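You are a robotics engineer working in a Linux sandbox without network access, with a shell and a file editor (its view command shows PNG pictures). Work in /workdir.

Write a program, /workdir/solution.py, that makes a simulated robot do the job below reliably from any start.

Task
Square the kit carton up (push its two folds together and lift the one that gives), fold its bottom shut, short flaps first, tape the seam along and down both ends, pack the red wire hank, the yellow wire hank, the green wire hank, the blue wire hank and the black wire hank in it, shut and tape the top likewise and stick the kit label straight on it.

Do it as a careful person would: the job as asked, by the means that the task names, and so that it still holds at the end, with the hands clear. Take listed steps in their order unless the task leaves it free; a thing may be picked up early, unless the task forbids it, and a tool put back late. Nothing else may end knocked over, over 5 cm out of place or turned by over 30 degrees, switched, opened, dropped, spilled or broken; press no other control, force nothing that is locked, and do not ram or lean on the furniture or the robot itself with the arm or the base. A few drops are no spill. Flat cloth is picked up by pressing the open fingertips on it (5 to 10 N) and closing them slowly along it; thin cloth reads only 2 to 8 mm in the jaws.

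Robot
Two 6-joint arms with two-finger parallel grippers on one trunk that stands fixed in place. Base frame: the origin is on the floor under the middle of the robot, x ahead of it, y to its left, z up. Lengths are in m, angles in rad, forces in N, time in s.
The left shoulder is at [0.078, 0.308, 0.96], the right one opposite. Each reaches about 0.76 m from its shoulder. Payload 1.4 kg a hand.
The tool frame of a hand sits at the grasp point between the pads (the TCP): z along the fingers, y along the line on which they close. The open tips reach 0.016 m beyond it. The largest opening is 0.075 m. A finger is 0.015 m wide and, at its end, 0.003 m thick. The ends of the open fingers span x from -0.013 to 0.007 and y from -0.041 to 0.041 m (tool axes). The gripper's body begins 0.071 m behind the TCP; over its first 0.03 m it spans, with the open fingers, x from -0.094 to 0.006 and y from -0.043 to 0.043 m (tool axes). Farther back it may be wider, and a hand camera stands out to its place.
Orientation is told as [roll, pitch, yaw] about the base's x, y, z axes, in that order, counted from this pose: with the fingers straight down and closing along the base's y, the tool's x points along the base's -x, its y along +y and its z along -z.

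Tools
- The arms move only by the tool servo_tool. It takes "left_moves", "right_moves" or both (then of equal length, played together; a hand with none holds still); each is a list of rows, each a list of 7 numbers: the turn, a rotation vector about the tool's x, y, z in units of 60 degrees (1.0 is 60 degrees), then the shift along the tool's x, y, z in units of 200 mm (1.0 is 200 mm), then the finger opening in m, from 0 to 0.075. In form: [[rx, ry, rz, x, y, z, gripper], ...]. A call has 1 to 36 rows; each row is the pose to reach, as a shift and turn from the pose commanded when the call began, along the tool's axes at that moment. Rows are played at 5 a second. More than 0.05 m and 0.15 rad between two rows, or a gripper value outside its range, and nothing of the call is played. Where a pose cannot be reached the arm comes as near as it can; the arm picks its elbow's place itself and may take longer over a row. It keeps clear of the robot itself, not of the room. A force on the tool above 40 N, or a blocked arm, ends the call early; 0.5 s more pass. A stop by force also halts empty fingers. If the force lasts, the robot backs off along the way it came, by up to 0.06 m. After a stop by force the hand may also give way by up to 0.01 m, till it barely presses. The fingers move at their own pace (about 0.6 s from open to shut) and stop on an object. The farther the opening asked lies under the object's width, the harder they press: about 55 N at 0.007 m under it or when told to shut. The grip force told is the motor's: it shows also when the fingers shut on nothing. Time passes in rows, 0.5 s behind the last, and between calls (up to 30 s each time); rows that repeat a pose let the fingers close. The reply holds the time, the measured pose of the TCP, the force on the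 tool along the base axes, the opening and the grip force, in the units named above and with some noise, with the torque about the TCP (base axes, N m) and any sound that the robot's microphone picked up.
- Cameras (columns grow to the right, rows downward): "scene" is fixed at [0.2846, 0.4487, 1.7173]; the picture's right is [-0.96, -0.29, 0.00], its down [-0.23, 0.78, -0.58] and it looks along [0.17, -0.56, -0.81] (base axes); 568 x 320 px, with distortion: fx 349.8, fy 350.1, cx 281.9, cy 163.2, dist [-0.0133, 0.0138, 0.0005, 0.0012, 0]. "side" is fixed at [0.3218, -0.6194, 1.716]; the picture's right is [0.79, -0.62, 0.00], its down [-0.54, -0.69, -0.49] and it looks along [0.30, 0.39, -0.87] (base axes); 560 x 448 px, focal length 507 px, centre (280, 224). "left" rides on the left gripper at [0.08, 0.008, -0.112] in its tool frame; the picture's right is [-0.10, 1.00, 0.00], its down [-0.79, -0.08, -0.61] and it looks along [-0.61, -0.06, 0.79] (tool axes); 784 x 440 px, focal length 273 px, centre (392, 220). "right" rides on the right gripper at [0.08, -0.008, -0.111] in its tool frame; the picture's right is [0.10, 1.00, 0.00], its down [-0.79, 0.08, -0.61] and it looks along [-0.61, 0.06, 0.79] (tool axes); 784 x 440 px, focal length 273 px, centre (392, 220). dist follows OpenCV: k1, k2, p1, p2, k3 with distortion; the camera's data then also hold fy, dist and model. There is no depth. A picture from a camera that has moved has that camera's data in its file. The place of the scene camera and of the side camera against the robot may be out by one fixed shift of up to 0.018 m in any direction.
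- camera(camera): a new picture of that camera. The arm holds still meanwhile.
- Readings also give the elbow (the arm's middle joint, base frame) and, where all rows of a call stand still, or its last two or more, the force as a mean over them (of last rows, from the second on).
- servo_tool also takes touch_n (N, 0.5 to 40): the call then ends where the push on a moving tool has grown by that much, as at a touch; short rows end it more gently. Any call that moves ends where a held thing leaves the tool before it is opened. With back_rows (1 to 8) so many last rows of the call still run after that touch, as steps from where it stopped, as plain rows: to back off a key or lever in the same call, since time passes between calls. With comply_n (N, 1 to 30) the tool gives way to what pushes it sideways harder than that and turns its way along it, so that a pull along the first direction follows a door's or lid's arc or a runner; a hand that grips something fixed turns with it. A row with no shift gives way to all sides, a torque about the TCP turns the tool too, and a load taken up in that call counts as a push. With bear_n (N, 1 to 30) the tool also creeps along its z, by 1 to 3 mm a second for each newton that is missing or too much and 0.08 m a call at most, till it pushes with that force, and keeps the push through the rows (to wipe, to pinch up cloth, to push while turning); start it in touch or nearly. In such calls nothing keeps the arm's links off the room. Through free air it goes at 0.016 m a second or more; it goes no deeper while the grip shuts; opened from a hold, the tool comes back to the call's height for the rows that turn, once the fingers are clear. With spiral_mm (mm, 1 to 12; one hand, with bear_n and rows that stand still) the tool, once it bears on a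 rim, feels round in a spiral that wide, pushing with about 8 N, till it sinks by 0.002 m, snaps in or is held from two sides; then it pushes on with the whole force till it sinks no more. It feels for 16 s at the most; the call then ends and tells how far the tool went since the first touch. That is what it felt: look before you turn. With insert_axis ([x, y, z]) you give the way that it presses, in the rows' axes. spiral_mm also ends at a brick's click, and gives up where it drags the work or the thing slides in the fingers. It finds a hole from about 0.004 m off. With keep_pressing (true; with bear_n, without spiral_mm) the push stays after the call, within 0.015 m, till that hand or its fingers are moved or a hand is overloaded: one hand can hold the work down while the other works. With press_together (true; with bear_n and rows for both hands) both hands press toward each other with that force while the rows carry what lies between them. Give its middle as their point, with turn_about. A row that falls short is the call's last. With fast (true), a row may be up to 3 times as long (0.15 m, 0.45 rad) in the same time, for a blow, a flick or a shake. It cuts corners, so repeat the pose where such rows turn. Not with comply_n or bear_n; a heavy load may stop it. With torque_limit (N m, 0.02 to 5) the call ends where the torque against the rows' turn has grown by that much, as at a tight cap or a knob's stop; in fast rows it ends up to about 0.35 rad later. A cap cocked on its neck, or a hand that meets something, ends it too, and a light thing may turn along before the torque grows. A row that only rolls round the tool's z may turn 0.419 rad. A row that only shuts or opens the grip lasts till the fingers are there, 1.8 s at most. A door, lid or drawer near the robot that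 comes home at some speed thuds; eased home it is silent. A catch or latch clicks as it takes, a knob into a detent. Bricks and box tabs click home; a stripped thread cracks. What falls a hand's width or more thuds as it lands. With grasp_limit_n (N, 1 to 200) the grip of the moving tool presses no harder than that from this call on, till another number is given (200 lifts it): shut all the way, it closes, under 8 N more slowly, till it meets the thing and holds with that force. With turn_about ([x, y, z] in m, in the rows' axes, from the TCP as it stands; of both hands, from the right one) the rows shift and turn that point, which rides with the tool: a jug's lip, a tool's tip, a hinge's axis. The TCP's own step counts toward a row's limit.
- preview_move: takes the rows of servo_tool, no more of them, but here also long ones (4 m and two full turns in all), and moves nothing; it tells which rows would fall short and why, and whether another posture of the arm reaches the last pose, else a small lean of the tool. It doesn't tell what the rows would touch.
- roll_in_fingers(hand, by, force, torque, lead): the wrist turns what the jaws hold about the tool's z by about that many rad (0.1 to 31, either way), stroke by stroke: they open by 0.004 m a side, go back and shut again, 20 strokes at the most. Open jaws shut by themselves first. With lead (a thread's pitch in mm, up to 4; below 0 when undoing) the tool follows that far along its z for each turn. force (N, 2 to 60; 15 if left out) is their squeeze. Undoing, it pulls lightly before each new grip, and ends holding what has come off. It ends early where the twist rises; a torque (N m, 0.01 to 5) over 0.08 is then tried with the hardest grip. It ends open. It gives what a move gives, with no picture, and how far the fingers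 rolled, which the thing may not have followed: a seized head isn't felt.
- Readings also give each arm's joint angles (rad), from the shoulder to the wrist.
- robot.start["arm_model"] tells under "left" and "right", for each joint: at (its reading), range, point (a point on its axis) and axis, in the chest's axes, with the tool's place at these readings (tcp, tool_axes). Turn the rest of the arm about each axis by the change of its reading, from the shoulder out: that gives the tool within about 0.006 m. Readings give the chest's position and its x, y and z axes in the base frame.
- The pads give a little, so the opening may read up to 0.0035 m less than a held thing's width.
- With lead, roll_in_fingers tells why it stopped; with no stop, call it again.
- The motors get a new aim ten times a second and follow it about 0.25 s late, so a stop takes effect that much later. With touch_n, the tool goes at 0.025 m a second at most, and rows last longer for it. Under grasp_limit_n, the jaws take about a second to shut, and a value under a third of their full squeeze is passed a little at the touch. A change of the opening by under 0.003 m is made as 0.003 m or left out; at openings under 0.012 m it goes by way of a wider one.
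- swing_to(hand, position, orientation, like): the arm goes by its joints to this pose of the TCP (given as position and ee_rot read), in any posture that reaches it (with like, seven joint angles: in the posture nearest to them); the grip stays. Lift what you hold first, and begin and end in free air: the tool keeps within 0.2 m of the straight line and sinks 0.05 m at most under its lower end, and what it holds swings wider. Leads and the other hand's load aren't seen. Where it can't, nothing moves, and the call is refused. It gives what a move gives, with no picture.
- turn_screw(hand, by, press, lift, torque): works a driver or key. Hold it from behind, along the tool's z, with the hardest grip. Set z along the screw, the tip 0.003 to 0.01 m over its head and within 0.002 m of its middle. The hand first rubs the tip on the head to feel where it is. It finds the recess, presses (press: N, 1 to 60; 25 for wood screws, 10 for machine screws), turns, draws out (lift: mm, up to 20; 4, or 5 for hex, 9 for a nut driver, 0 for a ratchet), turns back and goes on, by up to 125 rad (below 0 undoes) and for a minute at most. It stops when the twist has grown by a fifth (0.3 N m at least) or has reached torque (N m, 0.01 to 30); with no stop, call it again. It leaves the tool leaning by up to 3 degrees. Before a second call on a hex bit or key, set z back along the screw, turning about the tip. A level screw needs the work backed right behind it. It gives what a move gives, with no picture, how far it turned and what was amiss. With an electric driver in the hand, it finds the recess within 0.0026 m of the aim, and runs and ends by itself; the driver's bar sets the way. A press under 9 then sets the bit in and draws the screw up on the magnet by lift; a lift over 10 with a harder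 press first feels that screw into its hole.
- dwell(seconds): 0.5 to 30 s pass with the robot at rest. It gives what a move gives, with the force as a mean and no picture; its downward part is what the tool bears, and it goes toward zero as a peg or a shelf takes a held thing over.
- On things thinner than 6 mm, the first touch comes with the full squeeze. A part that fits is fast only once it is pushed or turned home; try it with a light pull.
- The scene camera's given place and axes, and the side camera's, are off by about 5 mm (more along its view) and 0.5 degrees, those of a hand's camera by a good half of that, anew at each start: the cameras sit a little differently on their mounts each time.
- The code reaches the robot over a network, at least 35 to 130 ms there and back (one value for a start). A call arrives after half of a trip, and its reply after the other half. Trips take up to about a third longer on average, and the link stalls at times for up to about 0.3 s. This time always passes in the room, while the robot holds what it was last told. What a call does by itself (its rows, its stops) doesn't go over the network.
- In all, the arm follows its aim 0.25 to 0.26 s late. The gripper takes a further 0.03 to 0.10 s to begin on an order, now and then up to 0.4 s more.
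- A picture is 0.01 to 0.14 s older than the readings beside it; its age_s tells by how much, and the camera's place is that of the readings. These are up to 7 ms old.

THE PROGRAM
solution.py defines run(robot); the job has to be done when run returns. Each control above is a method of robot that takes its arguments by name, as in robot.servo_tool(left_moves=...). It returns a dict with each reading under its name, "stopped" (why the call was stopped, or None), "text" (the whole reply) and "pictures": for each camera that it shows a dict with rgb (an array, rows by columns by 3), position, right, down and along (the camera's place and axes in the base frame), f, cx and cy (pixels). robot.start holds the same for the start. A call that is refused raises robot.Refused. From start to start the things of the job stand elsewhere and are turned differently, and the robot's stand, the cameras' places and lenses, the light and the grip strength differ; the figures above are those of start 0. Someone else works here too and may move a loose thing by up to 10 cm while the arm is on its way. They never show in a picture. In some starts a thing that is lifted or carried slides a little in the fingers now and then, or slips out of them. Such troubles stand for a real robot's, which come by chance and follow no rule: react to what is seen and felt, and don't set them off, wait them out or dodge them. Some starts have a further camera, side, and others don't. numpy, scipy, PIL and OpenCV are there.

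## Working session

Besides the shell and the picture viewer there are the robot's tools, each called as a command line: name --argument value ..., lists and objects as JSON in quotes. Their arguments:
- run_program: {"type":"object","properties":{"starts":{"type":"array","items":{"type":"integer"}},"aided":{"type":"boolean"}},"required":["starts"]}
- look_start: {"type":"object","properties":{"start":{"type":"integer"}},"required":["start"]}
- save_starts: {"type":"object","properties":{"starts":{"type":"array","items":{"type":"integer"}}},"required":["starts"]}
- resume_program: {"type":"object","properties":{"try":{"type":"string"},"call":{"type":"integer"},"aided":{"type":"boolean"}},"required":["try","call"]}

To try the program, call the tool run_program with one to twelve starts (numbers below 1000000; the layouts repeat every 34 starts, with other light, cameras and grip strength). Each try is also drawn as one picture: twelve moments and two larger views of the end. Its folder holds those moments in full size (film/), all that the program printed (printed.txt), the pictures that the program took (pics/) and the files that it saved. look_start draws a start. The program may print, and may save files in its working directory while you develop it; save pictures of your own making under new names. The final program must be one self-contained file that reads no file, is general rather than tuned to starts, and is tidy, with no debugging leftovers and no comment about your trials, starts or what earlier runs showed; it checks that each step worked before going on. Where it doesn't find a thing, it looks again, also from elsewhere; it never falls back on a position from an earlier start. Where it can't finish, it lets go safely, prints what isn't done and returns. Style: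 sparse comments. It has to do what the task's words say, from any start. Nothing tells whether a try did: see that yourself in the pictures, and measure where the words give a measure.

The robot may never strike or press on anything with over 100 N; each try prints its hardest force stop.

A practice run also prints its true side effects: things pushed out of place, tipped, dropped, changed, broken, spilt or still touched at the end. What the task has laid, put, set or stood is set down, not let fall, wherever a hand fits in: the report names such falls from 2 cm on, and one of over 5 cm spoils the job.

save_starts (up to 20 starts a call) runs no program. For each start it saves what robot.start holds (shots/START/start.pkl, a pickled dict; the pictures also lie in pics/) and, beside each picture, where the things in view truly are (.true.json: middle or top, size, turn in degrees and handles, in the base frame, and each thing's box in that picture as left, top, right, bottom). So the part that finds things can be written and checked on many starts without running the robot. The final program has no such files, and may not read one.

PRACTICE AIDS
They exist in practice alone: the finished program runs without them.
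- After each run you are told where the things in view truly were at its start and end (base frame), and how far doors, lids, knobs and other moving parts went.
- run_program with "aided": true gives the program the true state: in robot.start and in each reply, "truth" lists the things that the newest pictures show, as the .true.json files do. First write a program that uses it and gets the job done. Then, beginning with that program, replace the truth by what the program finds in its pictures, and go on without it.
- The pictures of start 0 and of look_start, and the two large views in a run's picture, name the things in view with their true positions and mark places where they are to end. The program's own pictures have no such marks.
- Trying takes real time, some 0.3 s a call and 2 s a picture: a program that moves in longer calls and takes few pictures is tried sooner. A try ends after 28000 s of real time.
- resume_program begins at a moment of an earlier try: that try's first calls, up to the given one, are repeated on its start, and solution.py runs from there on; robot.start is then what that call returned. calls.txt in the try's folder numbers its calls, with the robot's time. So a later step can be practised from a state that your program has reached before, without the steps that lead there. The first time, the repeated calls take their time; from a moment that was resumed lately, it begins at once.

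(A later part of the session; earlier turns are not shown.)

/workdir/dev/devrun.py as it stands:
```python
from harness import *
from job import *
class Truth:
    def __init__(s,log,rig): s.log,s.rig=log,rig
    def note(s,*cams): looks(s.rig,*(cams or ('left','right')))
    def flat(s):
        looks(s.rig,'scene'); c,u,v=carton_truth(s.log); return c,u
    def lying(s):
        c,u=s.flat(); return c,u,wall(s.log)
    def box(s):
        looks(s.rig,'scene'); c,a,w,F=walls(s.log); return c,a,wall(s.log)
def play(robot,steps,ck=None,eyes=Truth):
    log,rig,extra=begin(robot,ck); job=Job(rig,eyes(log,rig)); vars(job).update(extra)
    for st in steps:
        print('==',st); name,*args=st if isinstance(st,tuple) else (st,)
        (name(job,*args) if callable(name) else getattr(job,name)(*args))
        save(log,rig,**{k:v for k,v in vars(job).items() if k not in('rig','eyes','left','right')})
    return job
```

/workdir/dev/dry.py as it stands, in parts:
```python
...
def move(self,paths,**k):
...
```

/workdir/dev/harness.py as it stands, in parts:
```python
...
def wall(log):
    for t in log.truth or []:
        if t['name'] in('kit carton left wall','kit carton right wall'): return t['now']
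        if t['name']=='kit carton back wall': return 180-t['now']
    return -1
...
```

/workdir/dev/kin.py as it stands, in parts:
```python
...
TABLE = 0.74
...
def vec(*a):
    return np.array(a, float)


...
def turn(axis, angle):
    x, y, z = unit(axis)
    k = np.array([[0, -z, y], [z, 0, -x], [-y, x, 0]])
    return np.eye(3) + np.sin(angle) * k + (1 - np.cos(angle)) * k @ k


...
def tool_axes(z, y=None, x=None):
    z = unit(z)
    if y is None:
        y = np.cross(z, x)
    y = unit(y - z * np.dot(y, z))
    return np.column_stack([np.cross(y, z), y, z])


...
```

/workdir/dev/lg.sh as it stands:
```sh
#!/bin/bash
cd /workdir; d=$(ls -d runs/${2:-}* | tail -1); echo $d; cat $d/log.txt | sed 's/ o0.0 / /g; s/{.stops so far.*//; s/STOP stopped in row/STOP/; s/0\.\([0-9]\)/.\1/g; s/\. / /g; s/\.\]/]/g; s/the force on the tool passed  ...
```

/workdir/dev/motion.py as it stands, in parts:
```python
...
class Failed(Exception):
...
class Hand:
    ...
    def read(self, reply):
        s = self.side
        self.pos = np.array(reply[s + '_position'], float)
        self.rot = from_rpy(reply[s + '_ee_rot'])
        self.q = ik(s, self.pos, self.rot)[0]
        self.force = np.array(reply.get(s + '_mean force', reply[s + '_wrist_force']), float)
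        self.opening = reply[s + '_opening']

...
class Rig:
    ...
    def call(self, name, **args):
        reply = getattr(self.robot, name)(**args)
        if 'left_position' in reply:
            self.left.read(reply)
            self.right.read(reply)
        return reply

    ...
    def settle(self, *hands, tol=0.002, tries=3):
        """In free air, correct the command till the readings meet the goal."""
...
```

```bash
cd /workdir; dev/lg.sh
```

```text
runs/035_start20
== (<function trial at 0x7f49ef63bb00>, .016)
#1 cam scene (1.1s)
#2 t3.2  L[.474 -.011 .855][-.44 -.27 .22] F[-9 7 1] e[-1 1 2][0 0 0] R[.522 -.405 .858][.44 -.28 .02] F[-13 5 -2] o.0158 e[-1 -4 2][0 0 -1]
      C[.497, -.132, .742] yaw-83.0 tilt0 LW=2 RW=2
#3 t4.7  L[.471 -.011 .772][-.44 -.27 .22] F[1 0 5] e[-3 1 -1][0 1 0] R[.522 -.405 .779][.45 -.28 .02] F[1 -1 3] o.0158 e[0 -4 3][0 0 0]
#4 t6.7  L[.474 -.013 .76 ][-.45 -.28 .22] F[-2 2 7] e[-1 -2 9][0 0 0] R[.525 -.406 .761][.44 -.29 .02] F[0 -1 4] o.0158 e[2 -5 7][0 -1 0]
#5 t8.7  L[.477 -.022 .761][-.38 -.26 .22] F[-12 14 10] e[-2 20 10][3 2 1] R[.524 -.384 .761][.41 -.3 .02] F[10 -9 -1] o.0161 e[5 -14 7][-2 -2 -1]
      C[.497, -.13, .742] yaw-83.0 tilt0 LW=2 RW=2
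gap .3470969982193999
#6 t1.0  L[.476 -.022 .763][-.44 -.28 .22] F[8 1 4] e[0 0 2][1 0 0] R[.516 -.355 .763][.53 -.24 .02] F[-13 3 3] o.0161 e[-8 29 8][5 2 1]
      C[.495, -.117, .742] yaw-83.0 tilt0 LW=2 RW=2
gap .31529590417426684
#7 t11.0  L[.477 -.023 .764][-.44 -.29 .21] F[7 6 4] e[0 -1 3][0 0 0] R[.514 -.353 .765][.54 -.23 .02] F[-5 -7 -1] o.0167 e[-10 32 8][5 3 1]
      C[.495, -.117, .743] yaw-83.0 tilt0 LW=2 RW=2
gap .3103639452353473
#8 t12.6  L[.477 -.02 .762][-.44 -.28 .21] F[-0 1 1] e[0 2 2][1 0 0] R[.513 -.356 .766][.53 -.23 .02] F[-0 -1 0] o.0161 e[-11 28 2][5 3 1] STOP 2 (left hand): blocked
      C[.494, -.117, .743] yaw-84.0 tilt0 LW=2 RW=2
#9 t14.2  L[.476 -.027 .763][-.45 -.29 .21] F[-2 20 9] e[-1 -5 3][0 -1 0] R[.513 -.35 .774][.55 -.22 .03] F[-0 -13 -5] o.017 e[-11 34 -1][6 4 2]
      C[.494, -.117, .745] yaw-84.0 tilt1 LW=2 RW=2
RESULT .016 21 .014 2.0
#10 t15.7  L[.476 -.02 .761][-.43 -.28 .22] F[-0 2 6] e[0 2 0][1 0 0] R[.523 -.375 .764][.48 -.27 .02] F[3 -1 4] o.0158 e[-1 10 3][2 0 0]
      C[.495, -.118, .742] yaw-83.0 tilt0 LW=2 RW=2
#11 t17.6  L[.475 -.012 .789][-.46 -.28 .22] F[9 -7 -5] e[0 -5 -1][-1 0 0] R[.53 -.403 .801][.46 -.29 .02] F[-12 6 -1] o.0158 e[3 6 10][1 -1 0]
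CHECKPOINT 11
== (<function trial at 0x7f49ef63bb00>, .02)
#12 cam scene (1.9s)
#13 t18.7  L[.47 0 .774][-.45 -.27 .22] F[-1 0 3] e[-2 -2 1][0 0 0] R[.517 -.378 .772][.47 -.26 .03] F[13 -6 -4] o.0198 e[-3 11 -4][2 1 1]
#14 t2.8  L[.473 -.002 .76 ][-.46 -.28 .22] F[-0 -0 6] e[1 -4 9][-1 0 0] R[.522 -.38 .76 ][.46 -.28 .04] F[-4 1 6] o.0198 e[1 9 6][1 0 1]
#15 t22.2  R[.522 -.38 .76 ][.46 -.28 .03] F[-6 2 7] o.0198 e[1 9 11][1 0 1]
#16 t23.9  L[.476 -.015 .761][-.44 -.27 .22] F[-10 9 6] e[0 5 10][0 0 0] R[.523 -.378 .761][.42 -.3 .02] F[10 -10 2] o.0201 e[5 -11 12][-1 -1 -1]
gap .3452575324609061
#17 t25.1  L[.475 -.016 .762][-.45 -.28 .22] F[8 1 4] e[-1 -1 2][0 0 0] R[.515 -.347 .761][.52 -.24 .04] F[-13 2 2] o.0201 e[-8 31 7][4 2 2]
      C[.495, -.112, .742] yaw-84.0 tilt0 LW=2 RW=2
gap .31059557318435355
#18 t26.1  L[.475 -.018 .763][-.45 -.28 .22] F[8 6 2] e[0 -3 3][0 0 0] R[.513 -.344 .764][.53 -.23 .04] F[-6 -5 -1] o.0208 e[-10 33 7][5 3 2]
      C[.494, -.112, .742] yaw-84.0 tilt0 LW=2 RW=2
gap .30560893209296697
RESULT .02 15 -.003 2.0
#19 t27.6  L[.476 -.013 .762][-.44 -.28 .22] F[8 -5 -0] e[0 2 2][0 0 0] R[.516 -.365 .765][.5 -.24 .02] F[-3 2 -4] o.0198 e[-7 13 5][3 2 0]
#20 t29.4  L[.474 -.003 .789][-.46 -.28 .22] F[8 -6 -5] e[0 -4 -2][-1 0 0] R[.528 -.395 .798][.48 -.29 .02] F[-7 4 -3] o.0198 e[1 7 8][2 -1 0]
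CHECKPOINT 20
== (<function trial at 0x7f49ef63bb00>, .012)
#21 cam scene (1.9s)
#22 t3.6  L[.474 .005 .779][-.46 -.29 .21] F[1 -1 5] e[1 -4 6][-1 -1 0] R[.51 -.368 .772][.48 -.25 .02] F[12 -6 -3] o.0118 e[-4 11 -4][2 1 1]
#23 t32.6  L[.475 .004 .76 ][-.47 -.28 .2 ] F[-1 -1 5] e[1 -4 9][-1 -1 0] R[.517 -.371 .761][.46 -.29 .02] F[1 -2 5] o.0118 e[2 9 7][1 0 1]
#24 t34.3  L[.476 -.009 .761][-.43 -.28 .2 ] F[-11 10 6] e[0 4 10][1 0 0] R[.517 -.363 .76 ][.42 -.29 .01] F[11 -8 -0] o.0121 e[4 -6 6][-1 -1 0]
      C[.494, -.11, .742] yaw-84.0 tilt0 LW=2 RW=2
gap .33859326574086457
#25 t35.5  L[.476 -.011 .762][-.44 -.28 .2 ] F[9 2 3] e[0 -1 2][0 0 0] R[.515 -.356 .76 ][.45 -.27 .01] F[-9 -4 2] o.0115 e[-2 7 5][1 1 0]
      C[.494, -.106, .742] yaw-84.0 tilt0 LW=2 RW=2
gap .3297056004224614
#26 t36.5  L[.476 -.013 .763][-.45 -.28 .2 ] F[8 7 3] e[0 -3 3][0 0 0] R[.514 -.353 .761][.46 -.26 .01] F[-4 -10 -2] o.0109 e[-2 10 3][1 1 0]
gap .32488679756153355
#27 t37.6  L[.476 -.014 .764][-.45 -.28 .2 ] F[3 13 3] e[0 -5 4][0 0 0] R[.513 -.351 .765][.47 -.26 .01] F[1 -16 -6] o.0105 e[-3 12 0][1 1 1]
      C[.494, -.106, .742] yaw-84.0 tilt0 LW=3 RW=3
#28 t38.6  L[.476 -.015 .764][-.45 -.28 .2 ] F[7 11 3] e[0 -5 4][0 0 0] R[.513 -.35 .78 ][.48 -.25 .01] F[1 -17 -2] o.0105 e[-4 13 5][2 1 1]
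      C[.493, -.106, .742] yaw-84.0 tilt0 LW=10 RW=10
RESULT .012 21 .014 9.6
#29 t4.0  L[.477 -.007 .762][-.44 -.28 .2 ] F[8 -5 -1] e[1 2 2][0 0 0] R[.518 -.36 .765][.45 -.29 .01] F[2 -1 3] o.0118 e[2 3 3][0 -1 0]
      C[.495, -.107, .742] yaw-84.0 tilt0 LW=4 RW=4
#30 t41.9  L[.475 .001 .79 ][-.46 -.28 .2 ] F[9 -6 -4] e[0 -5 0][-1 0 0] R[.516 -.383 .788][.46 -.26 0 ] F[0 1 -5] o.0118 e[-3 5 -3][1 1 0]
      C[.494, -.106, .742] yaw-84.0 tilt0 LW=2 RW=2
CHECKPOINT 30
== (<function trial at 0x7f49ef63bb00>, .024)
#31 cam scene (1.4s)
#32 t43.1  L[.471 .013 .776][-.46 -.27 .2 ] F[-4 0 3] e[-2 -2 3][-1 0 0] R[.512 -.372 .774][.46 -.26 .01] F[11 -6 -3] o.0239 e[-3 8 -2][1 1 0]
#33 t45.1  L[.473 .011 .76 ][-.46 -.28 .2 ] F[-2 1 6] e[-1 -4 9][-1 0 0] R[.517 -.373 .761][.45 -.28 .01] F[0 -3 5] o.0239 e[2 6 7][1 0 0]
#34 t46.9  L[.475 -.001 .76 ][-.42 -.26 .2 ] F[-11 11 8] e[-1 9 9][1 1 1] R[.518 -.366 .762][.41 -.3 .01] F[12 -9 0] o.0242 e[5 -11 8][-2 -1 -1]
gap .3450605437636902
#35 t48.2  L[.475 -.002 .762][-.44 -.27 .2 ] F[10 1 4] e[0 -1 2][0 0 0] R[.509 -.333 .764][.54 -.24 .02] F[-12 2 3] o.0242 e[-9 33 9][5 2 2]
      C[.494, -.098, .742] yaw-84.0 tilt0 LW=2 RW=2
gap .3077303088438263
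RESULT .024 9 -.006 2.0
#36 t49.4  L[.476 .002 .762][-.44 -.28 .21] F[9 -6 -0] e[1 3 2][1 0 1] R[.514 -.353 .767][.49 -.26 0 ] F[-3 1 -3] o.0239 e[-4 13 6][3 1 0]
#37 t51.2  L[.473 .01 .79 ][-.46 -.28 .2 ] F[8 -6 -4] e[0 -4 0][-1 0 0] R[.523 -.384 .797][.48 -.29 0 ] F[-1 2 -3] o.0239 e[2 7 6][2 0 0]
CHECKPOINT 37
```

```bash
cd /workdir; cat > dev/job.py <<'E'
from motion import *

LONG, WIDE, HIGH, FLAP, BOARD = 0.2, 0.14, 0.091, 0.07, 0.0035
TIP = vec(-0.003, 0, 0.016)
rad = np.radians


def az(degrees):
    return vec(np.cos(rad(degrees)), np.sin(rad(degrees)), 0)


def leaning(toward, degrees):
    """Finger direction: down, tipped toward a level direction."""
    return toward * np.sin(rad(degrees)) - Z * np.cos(rad(degrees))


def tip(p, R, g=None, push=None, finger=0):
    """Waypoint with the fingertips' middle at p, or the tip of the finger on that side of the tool's y."""
    return p - R @ (TIP + finger * (g or 0) / 2 * Y), R, g, push


def tip_of(hand, finger=0):
    return hand.pos + hand.rot @ (TIP + finger * hand.opening / 2 * Y)


class Job:
    def __init__(self, rig, eyes):
        self.rig, self.eyes = rig, eyes
        self.left, self.right = rig.left, rig.right

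    def land(self, goals):
        """Lower the fingertips till they bear on what lies at about these points."""
        self.rig.move({h: [tip(p + 0.02 * Z, R, g)] for h, (p, R, g) in goals.items()})
        depth = {h: 0.002 for h in goals}
        while depth:
            self.rig.move({h: [tip(goals[h][0] - d * Z, *goals[h][1:])] for h, d in depth.items()}, step=0.004)
            depth = {h: d + 0.005 for h, d in depth.items() if h.pos[2] - h.p[2] < 0.006 and d < 0.014}

    def squeeze_open(self, g=0.011):
        """Push the folds together and lift the raised one. The rear finger on the table sets the height of the other."""
        rig, L, R = self.rig, self.left, self.right
        c, u = self.eyes.flat()
        v = np.cross(Z, u)
        stop = tool_axes(leaning(u, 23) + 0.2 * v, y=-u) @ turn(Z, -0.1)
        ram = tool_axes(leaning(-u, 25) + 0.2 * v, y=-u) @ turn(Z, 0.1)
        a, b = c - 0.116 * u, c + (0.256 + g / 2) * u + 0.003 * Z
        if L.p[2] > TABLE + 0.1:
            rig.move({L: [tip(a + 0.1 * Z, stop, 0)], R: [tip(b + 0.1 * Z, ram, g)]})
        self.land({L: (a, stop, 0), R: (b, ram, g)})
        low, r0 = L.pos[2], R.pos
        span = lambda: (tip_of(R, 1) - tip_of(L)) @ u
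        l0 = L.pos
        for _ in range(8):
            before = span()
            l0 = l0 + u * ((L.pos - l0) @ u + np.clip(before - 0.335, 0.006, 0.02))
            rig.move({L: [(l0, stop, 0, 4 * u - 3 * Z)], R: [(r0, ram, g, -4 * Z)]}, step=0.008)
            if before - span() < 0.003 and span() < 0.348:
                break
        l0, r0 = vec(*L.pos[:2], low), vec(*R.pos[:2], r0[2])
        fold, corner = tip_of(L), tip_of(R, 1)
        anchor = lambda force: (l0, stop, 0, force * u - 6 * Z)
        arc = lambda angle: WIDE * (np.cos(rad(angle)) * u + np.sin(rad(angle)) * Z - u)
        rig.move({L: [anchor(8)], R: [(r0, ram, g, -8 * u - 4 * Z)]})
        flat = span()
        print('span', flat)
        for force, angle in ((15, 0), (20, 2), (21, 6), (20, 10), (14, 18), (8, 27)):
            rig.move({L: [anchor(force)], R: [(r0 + arc(angle), ram, g, -force * u)]})
            print('span', span())
            if span() < flat - 0.016 and angle < 3:
                break
        opened = angle > 20 and span() < flat - 0.011
        if opened:
            path = (40, 55, 70, 85, 70, 55, 42)
            rig.move({L: [anchor(2)] * 7, R: [(r0 + arc(t), ram, g, -u * (4 if t == 40 else 1)) for t in path]})
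            self.held = u, corner - WIDE * u, anchor(1)
            return True
        rig.move({L: [anchor(5), anchor(0)], R: [(r0 + arc(min(angle, 5)), ram, g, -5 * u), (r0, ram, g)]}, step=0.015)
        rig.move({L: [(l0 - 0.008 * u + 0.01 * Z, stop, 0), (l0 - 0.015 * u + 0.03 * Z, stop, 0)],
                  R: [(r0 + 0.012 * u + 0.004 * Z, ram, g), (r0 + 0.025 * u + 0.03 * Z, ram, g)]}, step=0.01)
        return False

    def open_up(self):
        if not any(self.squeeze_open(g) for g in (0.011, 0.008, 0.014, 0.011, 0.005, 0.016)):
            raise Failed('the carton does not open')

    def break_creases(self, most=160):
        """Lay the tube over the other way, so that it springs back to square."""
        rig, L, R = self.rig, self.left, self.right
        u, hinge, anchor = self.held
        v, g = np.cross(Z, u), 0.035
        corner = lambda t: vec(*hinge[:2], TABLE + 2 * BOARD) + WIDE * (np.cos(rad(t)) * u + np.sin(rad(t)) * Z)

        def cap(t, back, up=0.0, lean=30, push=None):
            return tip(corner(t) - back * u + up * Z, tool_axes(leaning(-u, lean) + 0.2 * v, y=-u), g, push, 1)
        rig.move({L: [anchor], R: [(R.p + 0.025 * u - 0.01 * Z, None, None), cap(45, -0.03, 0.015), cap(45, 0.025, 0.012)]})
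        rig.move({L: [anchor], R: [cap(55, 0.04, 0.004), cap(70, 0.038), cap(85, 0.036), cap(92, 0.036, push=-7 * Z)]}, step=0.02)
        self.eyes.note('scene')
        l0, stop = anchor[:2]
        rig.move({L: [(l0 - 0.02 * u + 0.015 * Z, stop, 0), (l0 - 0.11 * u + 0.16 * Z, stop, 0), (l0 - 0.2 * u + 0.2 * Z, stop, 0)]})
        rig.move({R: [cap(105, 0.036, push=-5 * Z), cap(120, 0.036, lean=20, push=-2 * Z), cap(140, 0.036, lean=8),
                      cap(most, 0.036, lean=3)]}, step=0.02)
        self.eyes.note('scene')
        rig.move({R: [cap(t, 0.036, lean=3) for t in (140, 120, 105)] + [cap(100, 0.036, 0.05, lean=3)]})
        self.eyes.note('scene')
E
cat > solution.py <<'E'
import sys; sys.path.insert(0,'/workdir/dev')
from devrun import *
def run(robot):
    play(robot,['open_up','break_creases'])
E
python dev/dry.py s 20
```

```text
0 line 48 gap 0.287 {'l': 0.43, 'r': 0.06}
22 line 95 gap 0.22 {'l': 0.4, 'r': 0.09}
dry run ok
```

run_program --starts '[20]' --aided true

```text
start 20: the program ran to its end; ended at 38 s after 24 calls; force stops 0; side effects: none; picture: runs/036_start20/film.png
truly, at the start (base frame, m): kit carton middle [0.497, -0.132, 0.742], turned -83.0 degrees; wire hank middle [0.654, -0.028, 0.753], turned -131.0 degrees; kit carton inside top [0.458, -0.137, 0.813], turned -83.0 degrees; wire hank middle [0.385, 0.316, 0.753], turned -86.0 degrees; wire hank middle [0.45, 0.219, 0.753], turned 1.0 degrees; wire hank middle [0.305, -0.012, 0.753], turned -104.0 degrees; wire hank middle [0.444, 0.095, 0.753], turned 32.0 degrees; kit label middle [0.598, 0.134, 0.815], turned -96.0 degrees; kit carton left bottom flap middle [0.416, -0.112, 0.748], turned to 0.0 degrees (shut 90.0, open 0.0); kit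 carton front bottom flap middle [0.416, -0.142, 0.742], turned to 0.0 degrees (shut 90.0, open 0.0); kit carton back bottom flap middle [0.434, -0.281, 0.751], turned to 0.0 degrees (shut 90.0, open 0.0); kit carton left wall middle [0.493, -0.102, 0.748], turned to 2.0 degrees (shut 90.0, open 0.0); kit carton right bottom flap middle [0.442, -0.31, 0.744], turned to -0.0 degrees (shut 90.0, open 0.0); kit carton back wall middle [0.515, -0.27, 0.751], turned to 178.0 degrees (shut 90.0, open 0.0); kit carton right wall middle [0.518, -0.3, 0.744], turned to 2.0 degrees (shut 90.0, open 0.0); kit carton left top flap middle [0.57, -0.092, 0.748], turned to 0.0 degrees (shut 90.0, open 0.0)
truly, at the end (base frame, m): kit carton middle [0.498, -0.15, 0.742], turned -82.0 degrees; wire hank middle [0.654, -0.028, 0.753], turned -131.0 degrees; kit carton inside top [0.459, -0.156, 0.813], turned -82.0 degrees; wire hank middle [0.385, 0.316, 0.753], turned -86.0 degrees; wire hank middle [0.45, 0.219, 0.753], turned 1.0 degrees; wire hank middle [0.305, -0.012, 0.753], turned -104.0 degrees; wire hank middle [0.444, 0.095, 0.753], turned 32.0 degrees; kit label middle [0.598, 0.134, 0.815], turned -96.0 degrees; kit carton back wall middle [0.515, -0.274, 0.809], turned to 153.0 degrees (shut 90.0, open 0.0); kit carton back bottom flap middle [0.434, -0.285, 0.809], turned to 0.0 degrees (shut 90.0, open 0.0); kit carton back top flap middle [0.595, -0.263, 0.809], turned to 0.0 degrees (shut 90.0, open 0.0); kit carton left wall middle [0.493, -0.112, 0.777], turned to 27.0 degrees (shut 90.0, open 0.0); kit carton right wall middle [0.52, -0.312, 0.774], turned to 27.0 degrees (shut 90.0, open 0.0); kit carton left bottom flap middle [0.416, -0.123, 0.777], turned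 to 0.0 degrees (shut 90.0, open 0.0); kit carton left top flap middle [0.569, -0.102, 0.777], turned to 0.0 degrees (shut 90.0, open 0.0); kit carton right bottom flap middle [0.443, -0.323, 0.774], turned to -0.0 degrees (shut 90.0, open 0.0)
truly, parts that move: kit carton left bottom flap turns from 90 (shut) to 0 (open) degrees: 0 at the start, 0 to 0 on the way, 0 at the end; kit carton front bottom flap turns from 90 (shut) to 0 (open) degrees: 0 at the start, 0 to 0 on the way, 0 at the end; kit carton back bottom flap turns from 90 (shut) to 0 (open) degrees: 0 at the start, 0 to 0 on the way, 0 at the end; kit carton left wall turns from 90 (shut) to 0 (open) degrees: 2 at the start, 2 to 46.3 on the way, 27 at the end; kit carton right bottom flap turns from 90 (shut) to 0 (open) degrees: -0 at the start, -0 to -0 on the way, -0 at the end; kit carton back wall turns from 90 (shut) to 0 (open) degrees: 178 at the start, 133.7 to 178 on the way, 153 at the end; kit carton right wall turns from 90 (shut) to 0 (open) degrees: 2 at the start, 2 to 46.3 on the way, 27 at the end; kit carton left top flap turns from 90 (shut) to 0 (open) degrees: 0 at the start, 0 to 0 on the way, 0 at the end
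```

```bash
cd /workdir; dev/lg.sh
```

```text
runs/036_start20
== open_up
#1 cam scene (1.3s)
#2 t3.4  L[.476 -.011 .856][-.41 -.17 .21] F[-10 7 1] e[-1 1 2][0 0 0] R[.523 -.403 .858][.45 -.18 .02] F[-16 6 -2] o.0112 e[-1 -4 2][0 0 0]
      C[.497, -.132, .742] yaw-83.0 tilt0 LW=2 RW=2
#3 t4.9  L[.474 -.011 .774][-.41 -.17 .22] F[1 0 5] e[-2 1 0][0 0 0] R[.525 -.403 .782][.45 -.19 .02] F[1 -1 4] o.0112 e[1 -5 5][0 -1 0]
#4 t6.9  L[.476 -.013 .76 ][-.42 -.18 .22] F[1 1 6] e[0 -1 8][0 0 0] R[.526 -.404 .761][.44 -.19 .02] F[0 -1 4] o.0112 e[2 -5 6][0 -1 -1]
#5 t8.2  R[.525 -.403 .758][.44 -.19 .02] F[-1 -0 5] o.0109 e[2 -5 8][0 -1 -1]
#6 t9.6  L[.475 -.048 .763][-.44 -.18 .2 ] F[-8 6 2] e[-3 -15 3][-2 -1 -1] R[.524 -.405 .758][.45 -.18 .02] F[-15 7 4] o.0109 e[-1 -1 0][0 0 0]
      C[.497, -.145, .742] yaw-81.0 tilt0 LW=2 RW=2
#7 t11.0  L[.478 -.053 .761][-.4 -.17 .21] F[-12 13 5] e[-3 1 1][0 0 0] R[.524 -.405 .757][.45 -.18 .02] F[-16 8 4] o.0109 e[-1 -2 0][0 0 0]
      C[.498, -.149, .742] yaw-82.0 tilt0 LW=2 RW=2
#8 t12.1  L[.478 -.054 .761][-.39 -.17 .21] F[-13 14 5] e[-3 5 1][1 1 0] R[.524 -.405 .757][.45 -.18 .02] F[-16 7 5] o.0105 e[-1 -2 0][0 0 0]
#9 t13.4  L[.479 -.054 .763][-.41 -.18 .22] F[11 -2 4] e[1 0 3][0 0 0] R[.525 -.4 .758][.46 -.17 .03] F[9 -9 6] o.0109 e[1 5 0][1 0 0]
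span .33142038220802256
#10 t14.7  L[.478 -.056 .764][-.42 -.18 .22] F[0 12 4] e[1 -3 4][0 -1 0] R[.524 -.396 .759][.48 -.17 .03] F[12 -16 1] o.0102 e[0 9 1][2 0 0]
span .32590907839533445
#11 t16.2  L[.479 -.053 .763][-.41 -.18 .22] F[0 1 2] e[1 1 3][0 0 0] R[.523 -.401 .763][.46 -.17 .02] F[-1 -1 -1] o.0109 e[-1 4 1][1 0 0] STOP 2 (left hand): blocked
      C[.497, -.149, .742] yaw-82.0 tilt0 LW=4 RW=4
span .334271448665488
#12 t17.6  L[.478 -.059 .764][-.42 -.18 .22] F[-12 28 8] e[0 -5 4][-1 -1 0] R[.521 -.392 .778][.48 -.16 .03] F[0 -18 -3] o.0096 e[-3 13 5][2 1 0]
      C[.497, -.149, .742] yaw-83.0 tilt0 LW=9 RW=9
span .3181487709859936
#13 t18.6  L[.478 -.059 .764][-.42 -.18 .22] F[-13 27 7] e[0 -5 4][0 -1 0] R[.522 -.389 .79 ][.48 -.16 .04] F[-0 -18 -2] o.0096 e[-2 14 8][2 1 1]
      C[.497, -.149, .742] yaw-83.0 tilt0 LW=14 RW=14
span .31580591643234185
#14 t19.7  L[.478 -.057 .763][-.42 -.18 .21] F[-10 21 8] e[0 -3 3][0 0 0] R[.521 -.384 .812][.48 -.16 .04] F[3 -13 -1] o.0102 e[-2 14 12][2 1 1]
      C[.497, -.149, .742] yaw-83.0 tilt0 LW=24 RW=24
span .312828098480639
#15 t2.7  L[.477 -.055 .762][-.41 -.18 .21] F[-11 16 7] e[-1 -1 2][0 0 0] R[.521 -.379 .828][.47 -.16 .04] F[12 -13 -0] o.0105 e[-1 11 6][1 1 1]
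      C[.497, -.15, .742] yaw-82.0 tilt0 LW=31 RW=31
span .3096674464566686
#16 t24.6  L[.477 -.053 .761][-.4 -.18 .21] F[-11 10 8] e[0 1 1][0 0 0] R[.518 -.362 .856][.47 -.17 .03] F[-16 7 -2] o.0109 e[-1 7 5][1 0 0]
      C[.498, -.151, .742] yaw-82.0 tilt0 LW=46 RW=46
CHECKPOINT 16
== break_creases
#17 t26.7  L[.477 -.053 .76 ][-.4 -.17 .22] F[-10 8 8] e[0 1 0][0 0 0] R[.519 -.341 .862][.52 -.22 .14] F[16 -5 0] o.035 e[-1 10 0][0 1 1]
      C[.498, -.15, .742] yaw-82.0 tilt0 LW=27 RW=27
#18 t28.9  L[.477 -.053 .76 ][-.4 -.17 .22] F[-10 9 9] e[0 1 0][0 0 0] R[.499 -.237 .874][.48 -.18 .15] F[12 -2 1] o.035 e[-6 0 -17][-2 2 1]
#19 cam scene (.9s)
#20 t32.3  L[.455 .144 .96 ][-.43 -.18 .22] F[10 -3 2] e[2 -1 0][-1 -1 0]
#21 t35.2  R[.484 -.099 .818][.07 -.2 .13] F[-12 -6 0] o.035 e[-4 8 9][1 0 1]
      C[.498, -.15, .742] yaw-82.0 tilt0 LW=27
#22 cam scene (1.4s)
#23 t37.9  R[.501 -.21 .951][.07 -.19 .12] F[-13 -1 -6] o.035 e[0 4 2][1 0 0]
      C[.498, -.15, .742] yaw-82.0 tilt0 LW=27 RW=27
#24 cam scene (1.0s)
CHECKPOINT 24
```

```bash
cd /workdir; cat > solution.py <<'E'
import sys; sys.path.insert(0,'/workdir/dev')
from devrun import *
def cyc(job):
    rig,L,R=job.rig,job.left,job.right; log=job.eyes.log
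    u,hinge,anchor=job.held
    arc=lambda a: WIDE*(np.cos(rad(a))*u+np.sin(rad(a))*Z-u)
    r0=R.p-arc(42)
    for top,hold in ((85,0),(85,3),(85,20)):
        rig.move({R:[(r0+arc(t),None,None,-u) for t in (55,70,top)]},hold=0)
        if hold: rig.call('dwell',seconds=hold)
        rig.move({R:[(r0+arc(t),None,None) for t in (70,55,42)]+[(r0+arc(40)+0.03*u,None,None)]})
        a=wall(log)
        rig.call('dwell',seconds=3); print('REST',a,wall(log))
        rig.move({R:[(r0+arc(max(a,30))+0.01*u-0.006*Z,None,None)]})
def run(robot):
    play(robot,[cyc],ck=('036',16))
E
python dev/dry.py 036 16
```

```text
1 line 11 gap 0.214 {'r': 0.07}
4 line 11 gap 0.214 {'r': 0.07}
7 line 11 gap 0.214 {'r': 0.07}
dry run ok
```

resume_program --try "runs/036_start20" --call 16 --aided true

```text
start 20: the program ran to its end; ended at 76 s after 14 calls; force stops 0; side effects: kit carton right is still touched; kit carton left is still touched; picture: runs/037_start20/film.png
truly, at the start (base frame, m): kit carton middle [0.497, -0.132, 0.742], turned -83.0 degrees; wire hank middle [0.654, -0.028, 0.753], turned -131.0 degrees; kit carton inside top [0.458, -0.137, 0.813], turned -83.0 degrees; wire hank middle [0.385, 0.316, 0.753], turned -86.0 degrees; wire hank middle [0.45, 0.219, 0.753], turned 1.0 degrees; wire hank middle [0.305, -0.012, 0.753], turned -104.0 degrees; wire hank middle [0.444, 0.095, 0.753], turned 32.0 degrees; kit label middle [0.598, 0.134, 0.815], turned -96.0 degrees; kit carton left bottom flap middle [0.416, -0.112, 0.748], turned to 0.0 degrees (shut 90.0, open 0.0); kit carton front bottom flap middle [0.416, -0.142, 0.742], turned to 0.0 degrees (shut 90.0, open 0.0); kit carton back bottom flap middle [0.434, -0.281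, 0.751], turned to 0.0 degrees (shut 90.0, open 0.0); kit carton left wall middle [0.493, -0.102, 0.748], turned to 2.0 degrees (shut 90.0, open 0.0); kit carton right bottom flap middle [0.442, -0.31, 0.744], turned to -0.0 degrees (shut 90.0, open 0.0); kit carton back wall middle [0.515, -0.27, 0.751], turned to 178.0 degrees (shut 90.0, open 0.0); kit carton right wall middle [0.518, -0.3, 0.744], turned to 2.0 degrees (shut 90.0, open 0.0); kit carton left top flap middle [0.57, -0.092, 0.748], turned to 0.0 degrees (shut 90.0, open 0.0)
truly, at the end (base frame, m): kit carton middle [0.505, -0.149, 0.742], turned -78.0 degrees; wire hank middle [0.654, -0.028, 0.753], turned -131.0 degrees; kit carton inside top [0.466, -0.157, 0.813], turned -78.0 degrees; wire hank middle [0.385, 0.316, 0.753], turned -86.0 degrees; wire hank middle [0.45, 0.219, 0.753], turned 1.0 degrees; wire hank middle [0.305, -0.012, 0.753], turned -104.0 degrees; wire hank middle [0.444, 0.095, 0.753], turned 32.0 degrees; kit label middle [0.598, 0.134, 0.815], turned -96.0 degrees; kit carton left wall middle [0.495, -0.102, 0.791], turned to 40.7 degrees (shut 90.0, open 0.0); kit carton right wall middle [0.537, -0.3, 0.788], turned to 40.7 degrees (shut 90.0, open 0.0); kit carton right bottom flap middle [0.461, -0.315, 0.788], turned to -0.0 degrees (shut 90.0, open 0.0); kit carton left bottom flap middle [0.42, -0.117, 0.791], turned to 0.0 degrees (shut 90.0, open 0.0); kit carton left top flap middle [0.571, -0.086, 0.791], turned to 0.0 degrees (shut 90.0, open 0.0); kit carton back wall middle [0.527, -0.252, 0.837], turned to 139.3 degrees (shut 90.0, open 0.0); kit carton back bottom flap middle [0.447, -0.269, 0.837], turned to 0.0 degrees (shut 90.0, open 0.0); kit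 carton front bottom flap middle [0.426, -0.165, 0.742], turned to 0.0 degrees (shut 90.0, open 0.0)
truly, parts that move: kit carton left bottom flap turns from 90 (shut) to 0 (open) degrees: 0 at the start, 0 to 0 on the way, 0 at the end; kit carton front bottom flap turns from 90 (shut) to 0 (open) degrees: 0 at the start, 0 to 0 on the way, 0 at the end; kit carton back bottom flap turns from 90 (shut) to 0 (open) degrees: 0 at the start, 0 to 0 on the way, 0 at the end; kit carton left wall turns from 90 (shut) to 0 (open) degrees: 2 at the start, 2 to 85.5 on the way, 40.7 at the end; kit carton right bottom flap turns from 90 (shut) to 0 (open) degrees: -0 at the start, -0 to -0 on the way, -0 at the end; kit carton back wall turns from 90 (shut) to 0 (open) degrees: 178 at the start, 94.5 to 178 on the way, 139.3 at the end; kit carton right wall turns from 90 (shut) to 0 (open) degrees: 2 at the start, 2 to 85.5 on the way, 40.7 at the end; kit carton left top flap turns from 90 (shut) to 0 (open) degrees: 0 at the start, 0 to 0 on the way, 0 at the end
```

```bash
cd /workdir; dev/lg.sh
```

```text
runs/037_start20
== <function cyc at 0x7f7f54a3fb00>
#17 t26.5  R[.51 -.274 .9 ][.46 -.17 .04] F[16 -5 2] o.0109 e[1 4 3][1 0 1]
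      C[.499, -.152, .745] yaw-82.0 tilt1 LW=86 RW=86
#18 t29.0  R[.524 -.399 .854][.46 -.18 .02] F[-18 8 -2] o.0112 e[0 4 6][1 0 0]
      C[.498, -.151, .742] yaw-82.0 tilt0 LW=30 RW=30
#19 t32.6 dwell L[.478 -.053 .76 ][-.41 -.17 .21] F[-9 9 9] R[.524 -.399 .854][.46 -.18 .03] F[-17 8 -1] o.0112
REST 3.5 3.5
#20 t33.6  R[.52 -.386 .818][.47 -.16 .03] F[15 -7 -2] o.0112 e[-3 10 -5][1 1 0]
      C[.498, -.15, .742] yaw-82.0 tilt0 LW=30 RW=30
#21 t35.7  R[.509 -.277 .9 ][.45 -.18 .04] F[16 -6 2] o.0109 e[0 1 3][0 0 1]
      C[.499, -.152, .747] yaw-81.0 tilt2 LW=84 RW=84
#22 t39.3 dwell L[.478 -.053 .76 ][-.41 -.17 .21] F[-8 9 9] R[.51 -.277 .9 ][.45 -.18 .04] F[15 -5 2] o.0109
      C[.5, -.152, .747] yaw-81.0 tilt2 LW=84 RW=84
#23 t41.7  R[.524 -.399 .855][.46 -.18 .03] F[-18 8 -2] o.0112 e[0 3 7][1 0 0]
      C[.5, -.151, .742] yaw-81.0 tilt0 LW=37 RW=37
#24 t45.4 dwell L[.478 -.053 .76 ][-.41 -.17 .21] F[-8 9 9] R[.524 -.399 .855][.46 -.18 .03] F[-17 7 -1] o.0112
REST 36.8 36.8
#25 t46.4  R[.521 -.378 .833][.47 -.16 .04] F[16 -7 -0] o.0112 e[-1 9 -3][1 1 1]
      C[.501, -.149, .742] yaw-8.0 tilt0 LW=37 RW=37
#26 t48.2  R[.51 -.277 .899][.45 -.18 .05] F[16 -5 2] o.0109 e[2 1 2][0 0 1]
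      C[.503, -.151, .746] yaw-79.0 tilt2 LW=85 RW=85
#27 t68.8 dwell L[.478 -.053 .76 ][-.41 -.17 .22] F[-6 8 9] R[.51 -.277 .899][.44 -.18 .04] F[15 -5 1] o.0109
#28 t71.3  R[.524 -.398 .854][.46 -.18 .03] F[-17 8 -1] o.0112 e[1 5 7][1 0 0]
      C[.503, -.15, .742] yaw-79.0 tilt0 LW=40 RW=40
#29 t74.9 dwell L[.478 -.053 .76 ][-.41 -.17 .22] F[-5 7 9] R[.524 -.398 .854][.46 -.18 .03] F[-15 7 -1] o.0112
REST 39.7 39.7
#30 t75.9  R[.521 -.373 .842][.47 -.17 .04] F[16 -6 0] o.0112 e[0 10 0][1 0 1]
      C[.505, -.149, .742] yaw-78.0 tilt0 LW=41 RW=41
CHECKPOINT 30
```

```bash
cd /workdir; python - <<'E'
s=open('dev/job.py').read()
a=s.index("        rig.move({L: [anchor], R: [(R.p + 0.025"); b=s.index("        self.eyes.note('scene')\n        l0, stop")
s=s[:a]+"""        rig.move({L: [anchor], R: [(R.p + 0.03 * u, None, None), cap(42, -0.03, 0.025), cap(42, 0.012, 0.02), cap(28, 0.032)]})
        rig.move({L: [anchor], R: [cap(40, 0.042), cap(55, 0.042), cap(70, 0.038), cap(85, 0.036), cap(92, 0.036, push=-7 * Z)]}, step=0.02)
"""+s[b:]
a=s.index("        rig.move({R: [cap(105")
s=s[:a]+"""        rig.move({R: [cap(105, 0.036, push=-5 * Z), cap(120, 0.036, lean=20, push=-2 * Z)]}, step=0.02)
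        for most in (132, 144, 156):
            rig.move({R: [cap(t, 0.036, lean=3) for t in (130, most)]}, step=0.02)
            rig.call('dwell', seconds=8)
            rig.move({R: [cap(t, 0.036, lean=3) for t in (130, 115, 100)] + [cap(90, 0.036, 0.01, lean=3)]})
            self.eyes.note('scene')
            rig.move({R: [cap(85, 0.036, -0.002, lean=3, push=-3 * Z), cap(95, 0.036, lean=3, push=-5 * Z), cap(110, 0.036, lean=3, push=-4 * Z)]}, step=0.02)
"""
open('dev/job.py','w').write(s)
E
cat > solution.py <<'E'
import sys; sys.path.insert(0,'/workdir/dev')
from devrun import *
def run(robot):
    play(robot,['break_creases'],ck=('036',16))
E
python dev/dry.py 036 16
```

```text
0 line 95 gap 0.278 {'l': 0.46, 'r': -0.13}
dry run ok
```

resume_program --try "runs/036_start20" --call 16 --aided true

```text
start 20: the program ran to its end; ended at 79 s after 20 calls; force stops 0; side effects: none; picture: runs/038_start20/film.png
truly, at the start (base frame, m): kit carton middle [0.497, -0.132, 0.742], turned -83.0 degrees; wire hank middle [0.654, -0.028, 0.753], turned -131.0 degrees; kit carton inside top [0.458, -0.137, 0.813], turned -83.0 degrees; wire hank middle [0.385, 0.316, 0.753], turned -86.0 degrees; wire hank middle [0.45, 0.219, 0.753], turned 1.0 degrees; wire hank middle [0.305, -0.012, 0.753], turned -104.0 degrees; wire hank middle [0.444, 0.095, 0.753], turned 32.0 degrees; kit label middle [0.598, 0.134, 0.815], turned -96.0 degrees; kit carton left bottom flap middle [0.416, -0.112, 0.748], turned to 0.0 degrees (shut 90.0, open 0.0); kit carton front bottom flap middle [0.416, -0.142, 0.742], turned to 0.0 degrees (shut 90.0, open 0.0); kit carton back bottom flap middle [0.434, -0.281, 0.751], turned to 0.0 degrees (shut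 90.0, open 0.0); kit carton left wall middle [0.493, -0.102, 0.748], turned to 2.0 degrees (shut 90.0, open 0.0); kit carton right bottom flap middle [0.442, -0.31, 0.744], turned to -0.0 degrees (shut 90.0, open 0.0); kit carton back wall middle [0.515, -0.27, 0.751], turned to 178.0 degrees (shut 90.0, open 0.0); kit carton right wall middle [0.518, -0.3, 0.744], turned to 2.0 degrees (shut 90.0, open 0.0); kit carton left top flap middle [0.57, -0.092, 0.748], turned to 0.0 degrees (shut 90.0, open 0.0)
truly, at the end (base frame, m): kit carton middle [0.497, -0.149, 0.742], turned -81.0 degrees; wire hank middle [0.654, -0.028, 0.753], turned -131.0 degrees; kit carton inside top [0.458, -0.155, 0.813], turned -81.0 degrees; wire hank middle [0.385, 0.316, 0.753], turned -86.0 degrees; wire hank middle [0.45, 0.219, 0.753], turned 1.0 degrees; wire hank middle [0.305, -0.012, 0.753], turned -104.0 degrees; wire hank middle [0.444, 0.095, 0.753], turned 32.0 degrees; kit label middle [0.598, 0.134, 0.815], turned -96.0 degrees; kit carton left wall middle [0.492, -0.116, 0.766], turned to 16.9 degrees (shut 90.0, open 0.0); kit carton back wall middle [0.517, -0.281, 0.786], turned to 163.1 degrees (shut 90.0, open 0.0); kit carton left bottom flap middle [0.415, -0.127, 0.766], turned to 0.0 degrees (shut 90.0, open 0.0); kit carton back bottom flap middle [0.437, -0.293, 0.786], turned to 0.0 degrees (shut 90.0, open 0.0); kit carton front bottom flap middle [0.417, -0.161, 0.742], turned to 0.0 degrees (shut 90.0, open 0.0); kit carton left top flap middle [0.569, -0.104, 0.766], turned to 0.0 degrees (shut 90.0, open 0.0); kit carton back top flap middle [0.598, -0.269, 0.786], turned to 0.0 degrees (shut 90.0, open 0.0); kit carton front top flap middle [0.577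, -0.137, 0.742], turned to 0.0 degrees (shut 90.0, open 0.0)
truly, parts that move: kit carton left bottom flap turns from 90 (shut) to 0 (open) degrees: 0 at the start, 0 to 0 on the way, 0 at the end; kit carton front bottom flap turns from 90 (shut) to 0 (open) degrees: 0 at the start, 0 to 0 on the way, 0 at the end; kit carton back bottom flap turns from 90 (shut) to 0 (open) degrees: 0 at the start, 0 to 0 on the way, 0 at the end; kit carton left wall turns from 90 (shut) to 0 (open) degrees: 2 at the start, 2 to 46.3 on the way, 16.9 at the end; kit carton right bottom flap turns from 90 (shut) to 0 (open) degrees: -0 at the start, -0 to -0 on the way, -0 at the end; kit carton back wall turns from 90 (shut) to 0 (open) degrees: 178 at the start, 133.7 to 178 on the way, 163.1 at the end; kit carton right wall turns from 90 (shut) to 0 (open) degrees: 2 at the start, 2 to 46.3 on the way, 16.9 at the end; kit carton left top flap turns from 90 (shut) to 0 (open) degrees: 0 at the start, 0 to 0 on the way, 0 at the end
```

```bash
cd /workdir; dev/lg.sh
```

```text
runs/038_start20
== break_creases
#17 t27.1  L[.477 -.053 .76 ][-.4 -.17 .22] F[-9 10 9] e[0 1 0][0 0 0] R[.519 -.36 .815][.53 -.21 .14] F[0 -1 2] o.035 e[-3 9 -2][1 1 1]
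      C[.495, -.151, .742] yaw-8.0 tilt0 LW=18 RW=18
#18 t29.8  L[.478 -.053 .76 ][-.4 -.17 .22] F[-10 9 9] e[0 1 0][0 0 0] R[.5 -.239 .873][.48 -.18 .15] F[12 -2 1] o.035 e[-6 -2 -18][-2 2 1]
      C[.497, -.149, .744] yaw-81.0 tilt1 LW=17
#19 cam scene (1.2s)
#20 t33.2  L[.455 .144 .96 ][-.43 -.19 .22] F[9 -3 2] e[1 -1 0][-1 -1 0]
      C[.497, -.149, .742] yaw-81.0 tilt0 LW=17 RW=17
#21 t34.8  R[.491 -.164 .873][.35 -.18 .14] F[14 1 -0] o.035 e[-5 7 -3][0 1 1]
      C[.497, -.149, .742] yaw-81.0 tilt0 LW=17
#22 t36.4  R[.493 -.136 .875][.08 -.22 .13] F[-6 -3 2] o.035 e[0 8 10][1 -1 1]
#23 t45.0 dwell L[.453 .144 .961][-.43 -.18 .22] F[9 -2 1] R[.493 -.136 .875][.07 -.22 .13] F[-6 -3 1] o.035
#24 t47.1  R[.504 -.235 .913][.07 -.19 .12] F[-1 1 -5] o.035 e[0 2 2][1 1 0]
      C[.497, -.149, .742] yaw-81.0 tilt0 LW=17 RW=17
#25 cam scene (1.0s)
#26 t49.1  R[.491 -.184 .889][.06 -.17 .14] F[0 0 3] o.035 e[-7 5 -3][0 2 1]
      C[.497, -.149, .742] yaw-81.0 tilt0 LW=17
#27 t5.9  R[.488 -.117 .853][.07 -.2 .13] F[0 -0 3] o.035 e[-2 8 10][1 0 1]
#28 t59.5 dwell L[.452 .144 .96 ][-.43 -.18 .22] F[7 -2 1] R[.488 -.117 .852][.07 -.2 .13] F[-0 -1 3] o.035
#29 t61.8  R[.503 -.236 .912][.08 -.19 .11] F[-0 0 -5] o.035 e[-1 1 0][1 1 -1]
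      C[.497, -.149, .742] yaw-81.0 tilt0 LW=17 RW=17
#30 cam scene (.9s)
#31 t63.8  R[.492 -.184 .89 ][.06 -.17 .14] F[-1 -1 4] o.035 e[-6 6 -3][1 2 1]
      C[.497, -.149, .742] yaw-81.0 tilt0 LW=17
#32 t66.1  R[.486 -.102 .83 ][.07 -.21 .13] F[1 -0 3] o.035 e[-2 8 11][1 0 1]
#33 t74.7 dwell L[.451 .145 .961][-.43 -.18 .22] F[6 -2 0] R[.486 -.102 .828][.07 -.2 .13] F[1 -0 4] o.035
#34 t77.3  R[.503 -.237 .913][.07 -.19 .11] F[-2 -1 -4] o.035 e[-1 0 2][1 1 0]
      C[.497, -.149, .742] yaw-81.0 tilt0 LW=17 RW=17
#35 cam scene (1.0s)
#36 t79.3  R[.491 -.184 .89 ][.06 -.17 .14] F[-1 -0 4] o.035 e[-7 6 -3][0 2 1]
      C[.497, -.149, .742] yaw-81.0 tilt0 LW=17
CHECKPOINT 36
```

```bash
cd /workdir; python - <<'E'
s=open('dev/job.py').read()
a=s.index("        rig.move({L: [anchor], R: [(R.p + 0.03"); b=s.index("        self.eyes.note('scene')\n        l0, stop")
s=s[:a]+"""        rig.move({L: [anchor], R: [(R.p + 0.03 * u, None, None), cap(40, -0.01, 0.04), cap(40, 0.006, 0.035)]})
        rig.settle(R)
        rig.move({R: [cap(28, 0.02)]}, step=0.02)
        rig.move({L: [anchor], R: [cap(32, 0.055), cap(42, 0.058), cap(55, 0.056), cap(70, 0.052), cap(85, 0.046), cap(92, 0.046, push=-7 * Z)]}, step=0.02)
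"""+s[b:]
s=s.replace("0.036","0.046").replace("np.cross(Z, u), 0.035","np.cross(Z, u), 0.05")
open('dev/job.py','w').write(s)
E
python dev/dry.py 036 16
```

```text
0 line 95 gap 0.289 {'l': 0.46, 'r': -0.13}
1 line 97 gap 0.289 {'r': 0.08}
dry run ok
```

resume_program --try "runs/036_start20" --call 16 --aided true

```text
start 20: the program ran to its end; ended at 84 s after 24 calls; force stops 0; side effects: none; picture: runs/039_start20/film.png
truly, at the start (base frame, m): kit carton middle [0.497, -0.132, 0.742], turned -83.0 degrees; wire hank middle [0.654, -0.028, 0.753], turned -131.0 degrees; kit carton inside top [0.458, -0.137, 0.813], turned -83.0 degrees; wire hank middle [0.385, 0.316, 0.753], turned -86.0 degrees; wire hank middle [0.45, 0.219, 0.753], turned 1.0 degrees; wire hank middle [0.305, -0.012, 0.753], turned -104.0 degrees; wire hank middle [0.444, 0.095, 0.753], turned 32.0 degrees; kit label middle [0.598, 0.134, 0.815], turned -96.0 degrees; kit carton left bottom flap middle [0.416, -0.112, 0.748], turned to 0.0 degrees (shut 90.0, open 0.0); kit carton front bottom flap middle [0.416, -0.142, 0.742], turned to 0.0 degrees (shut 90.0, open 0.0); kit carton back bottom flap middle [0.434, -0.281, 0.751], turned to 0.0 degrees (shut 90.0, open 0.0); kit carton left wall middle [0.493, -0.102, 0.748], turned to 2.0 degrees (shut 90.0, open 0.0); kit carton right bottom flap middle [0.442, -0.31, 0.744], turned to -0.0 degrees (shut 90.0, open 0.0); kit carton back wall middle [0.515, -0.27, 0.751], turned to 178.0 degrees (shut 90.0, open 0.0); kit carton right wall middle [0.518, -0.3, 0.744], turned to 2.0 degrees (shut 90.0, open 0.0); kit carton left top flap middle [0.57, -0.092, 0.748], turned to 0.0 degrees (shut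 90.0, open 0.0)
truly, at the end (base frame, m): kit carton middle [0.488, -0.063, 0.742], turned -82.0 degrees; wire hank middle [0.654, -0.028, 0.753], turned -131.0 degrees; kit carton inside top [0.449, -0.069, 0.813], turned -82.0 degrees; wire hank middle [0.385, 0.316, 0.753], turned -86.0 degrees; wire hank middle [0.45, 0.219, 0.753], turned 1.0 degrees; wire hank middle [0.305, -0.012, 0.753], turned -104.0 degrees; wire hank middle [0.444, 0.095, 0.753], turned 32.0 degrees; kit label middle [0.598, 0.134, 0.815], turned -96.0 degrees; kit carton back wall middle [0.505, -0.184, 0.815], turned to 150.4 degrees (shut 90.0, open 0.0); kit carton back bottom flap middle [0.425, -0.195, 0.815], turned to 0.0 degrees (shut 90.0, open 0.0); kit carton back top flap middle [0.586, -0.172, 0.815], turned to 0.0 degrees (shut 90.0, open 0.0); kit carton right bottom flap middle [0.434, -0.234, 0.777], turned to -0.0 degrees (shut 90.0, open 0.0); kit carton right top flap middle [0.587, -0.213, 0.777], turned to -0.0 degrees (shut 90.0, open 0.0); kit carton left wall middle [0.482, -0.024, 0.78], turned to 29.6 degrees (shut 90.0, open 0.0); kit carton front bottom flap middle [0.407, -0.075, 0.743], turned to 1.2 degrees (shut 90.0, open 0.0); kit carton left bottom flap middle [0.406, -0.035, 0.78], turned to 0.0 degrees (shut 90.0, open 0.0)
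truly, parts that move: kit carton left bottom flap turns from 90 (shut) to 0 (open) degrees: 0 at the start, 0 to 0 on the way, 0 at the end; kit carton front bottom flap turns from 90 (shut) to 0 (open) degrees: 0 at the start, 0 to 1.2 on the way, 1.2 at the end; kit carton back bottom flap turns from 90 (shut) to 0 (open) degrees: 0 at the start, 0 to 0 on the way, 0 at the end; kit carton left wall turns from 90 (shut) to 0 (open) degrees: 2 at the start, 2 to 85 on the way, 29.6 at the end; kit carton right bottom flap turns from 90 (shut) to 0 (open) degrees: -0 at the start, -0 to -0 on the way, -0 at the end; kit carton back wall turns from 90 (shut) to 0 (open) degrees: 178 at the start, 95 to 178 on the way, 150.4 at the end; kit carton right wall turns from 90 (shut) to 0 (open) degrees: 2 at the start, 2 to 85 on the way, 29.6 at the end; kit carton left top flap turns from 90 (shut) to 0 (open) degrees: 0 at the start, 0 to 0 on the way, 0 at the end
```

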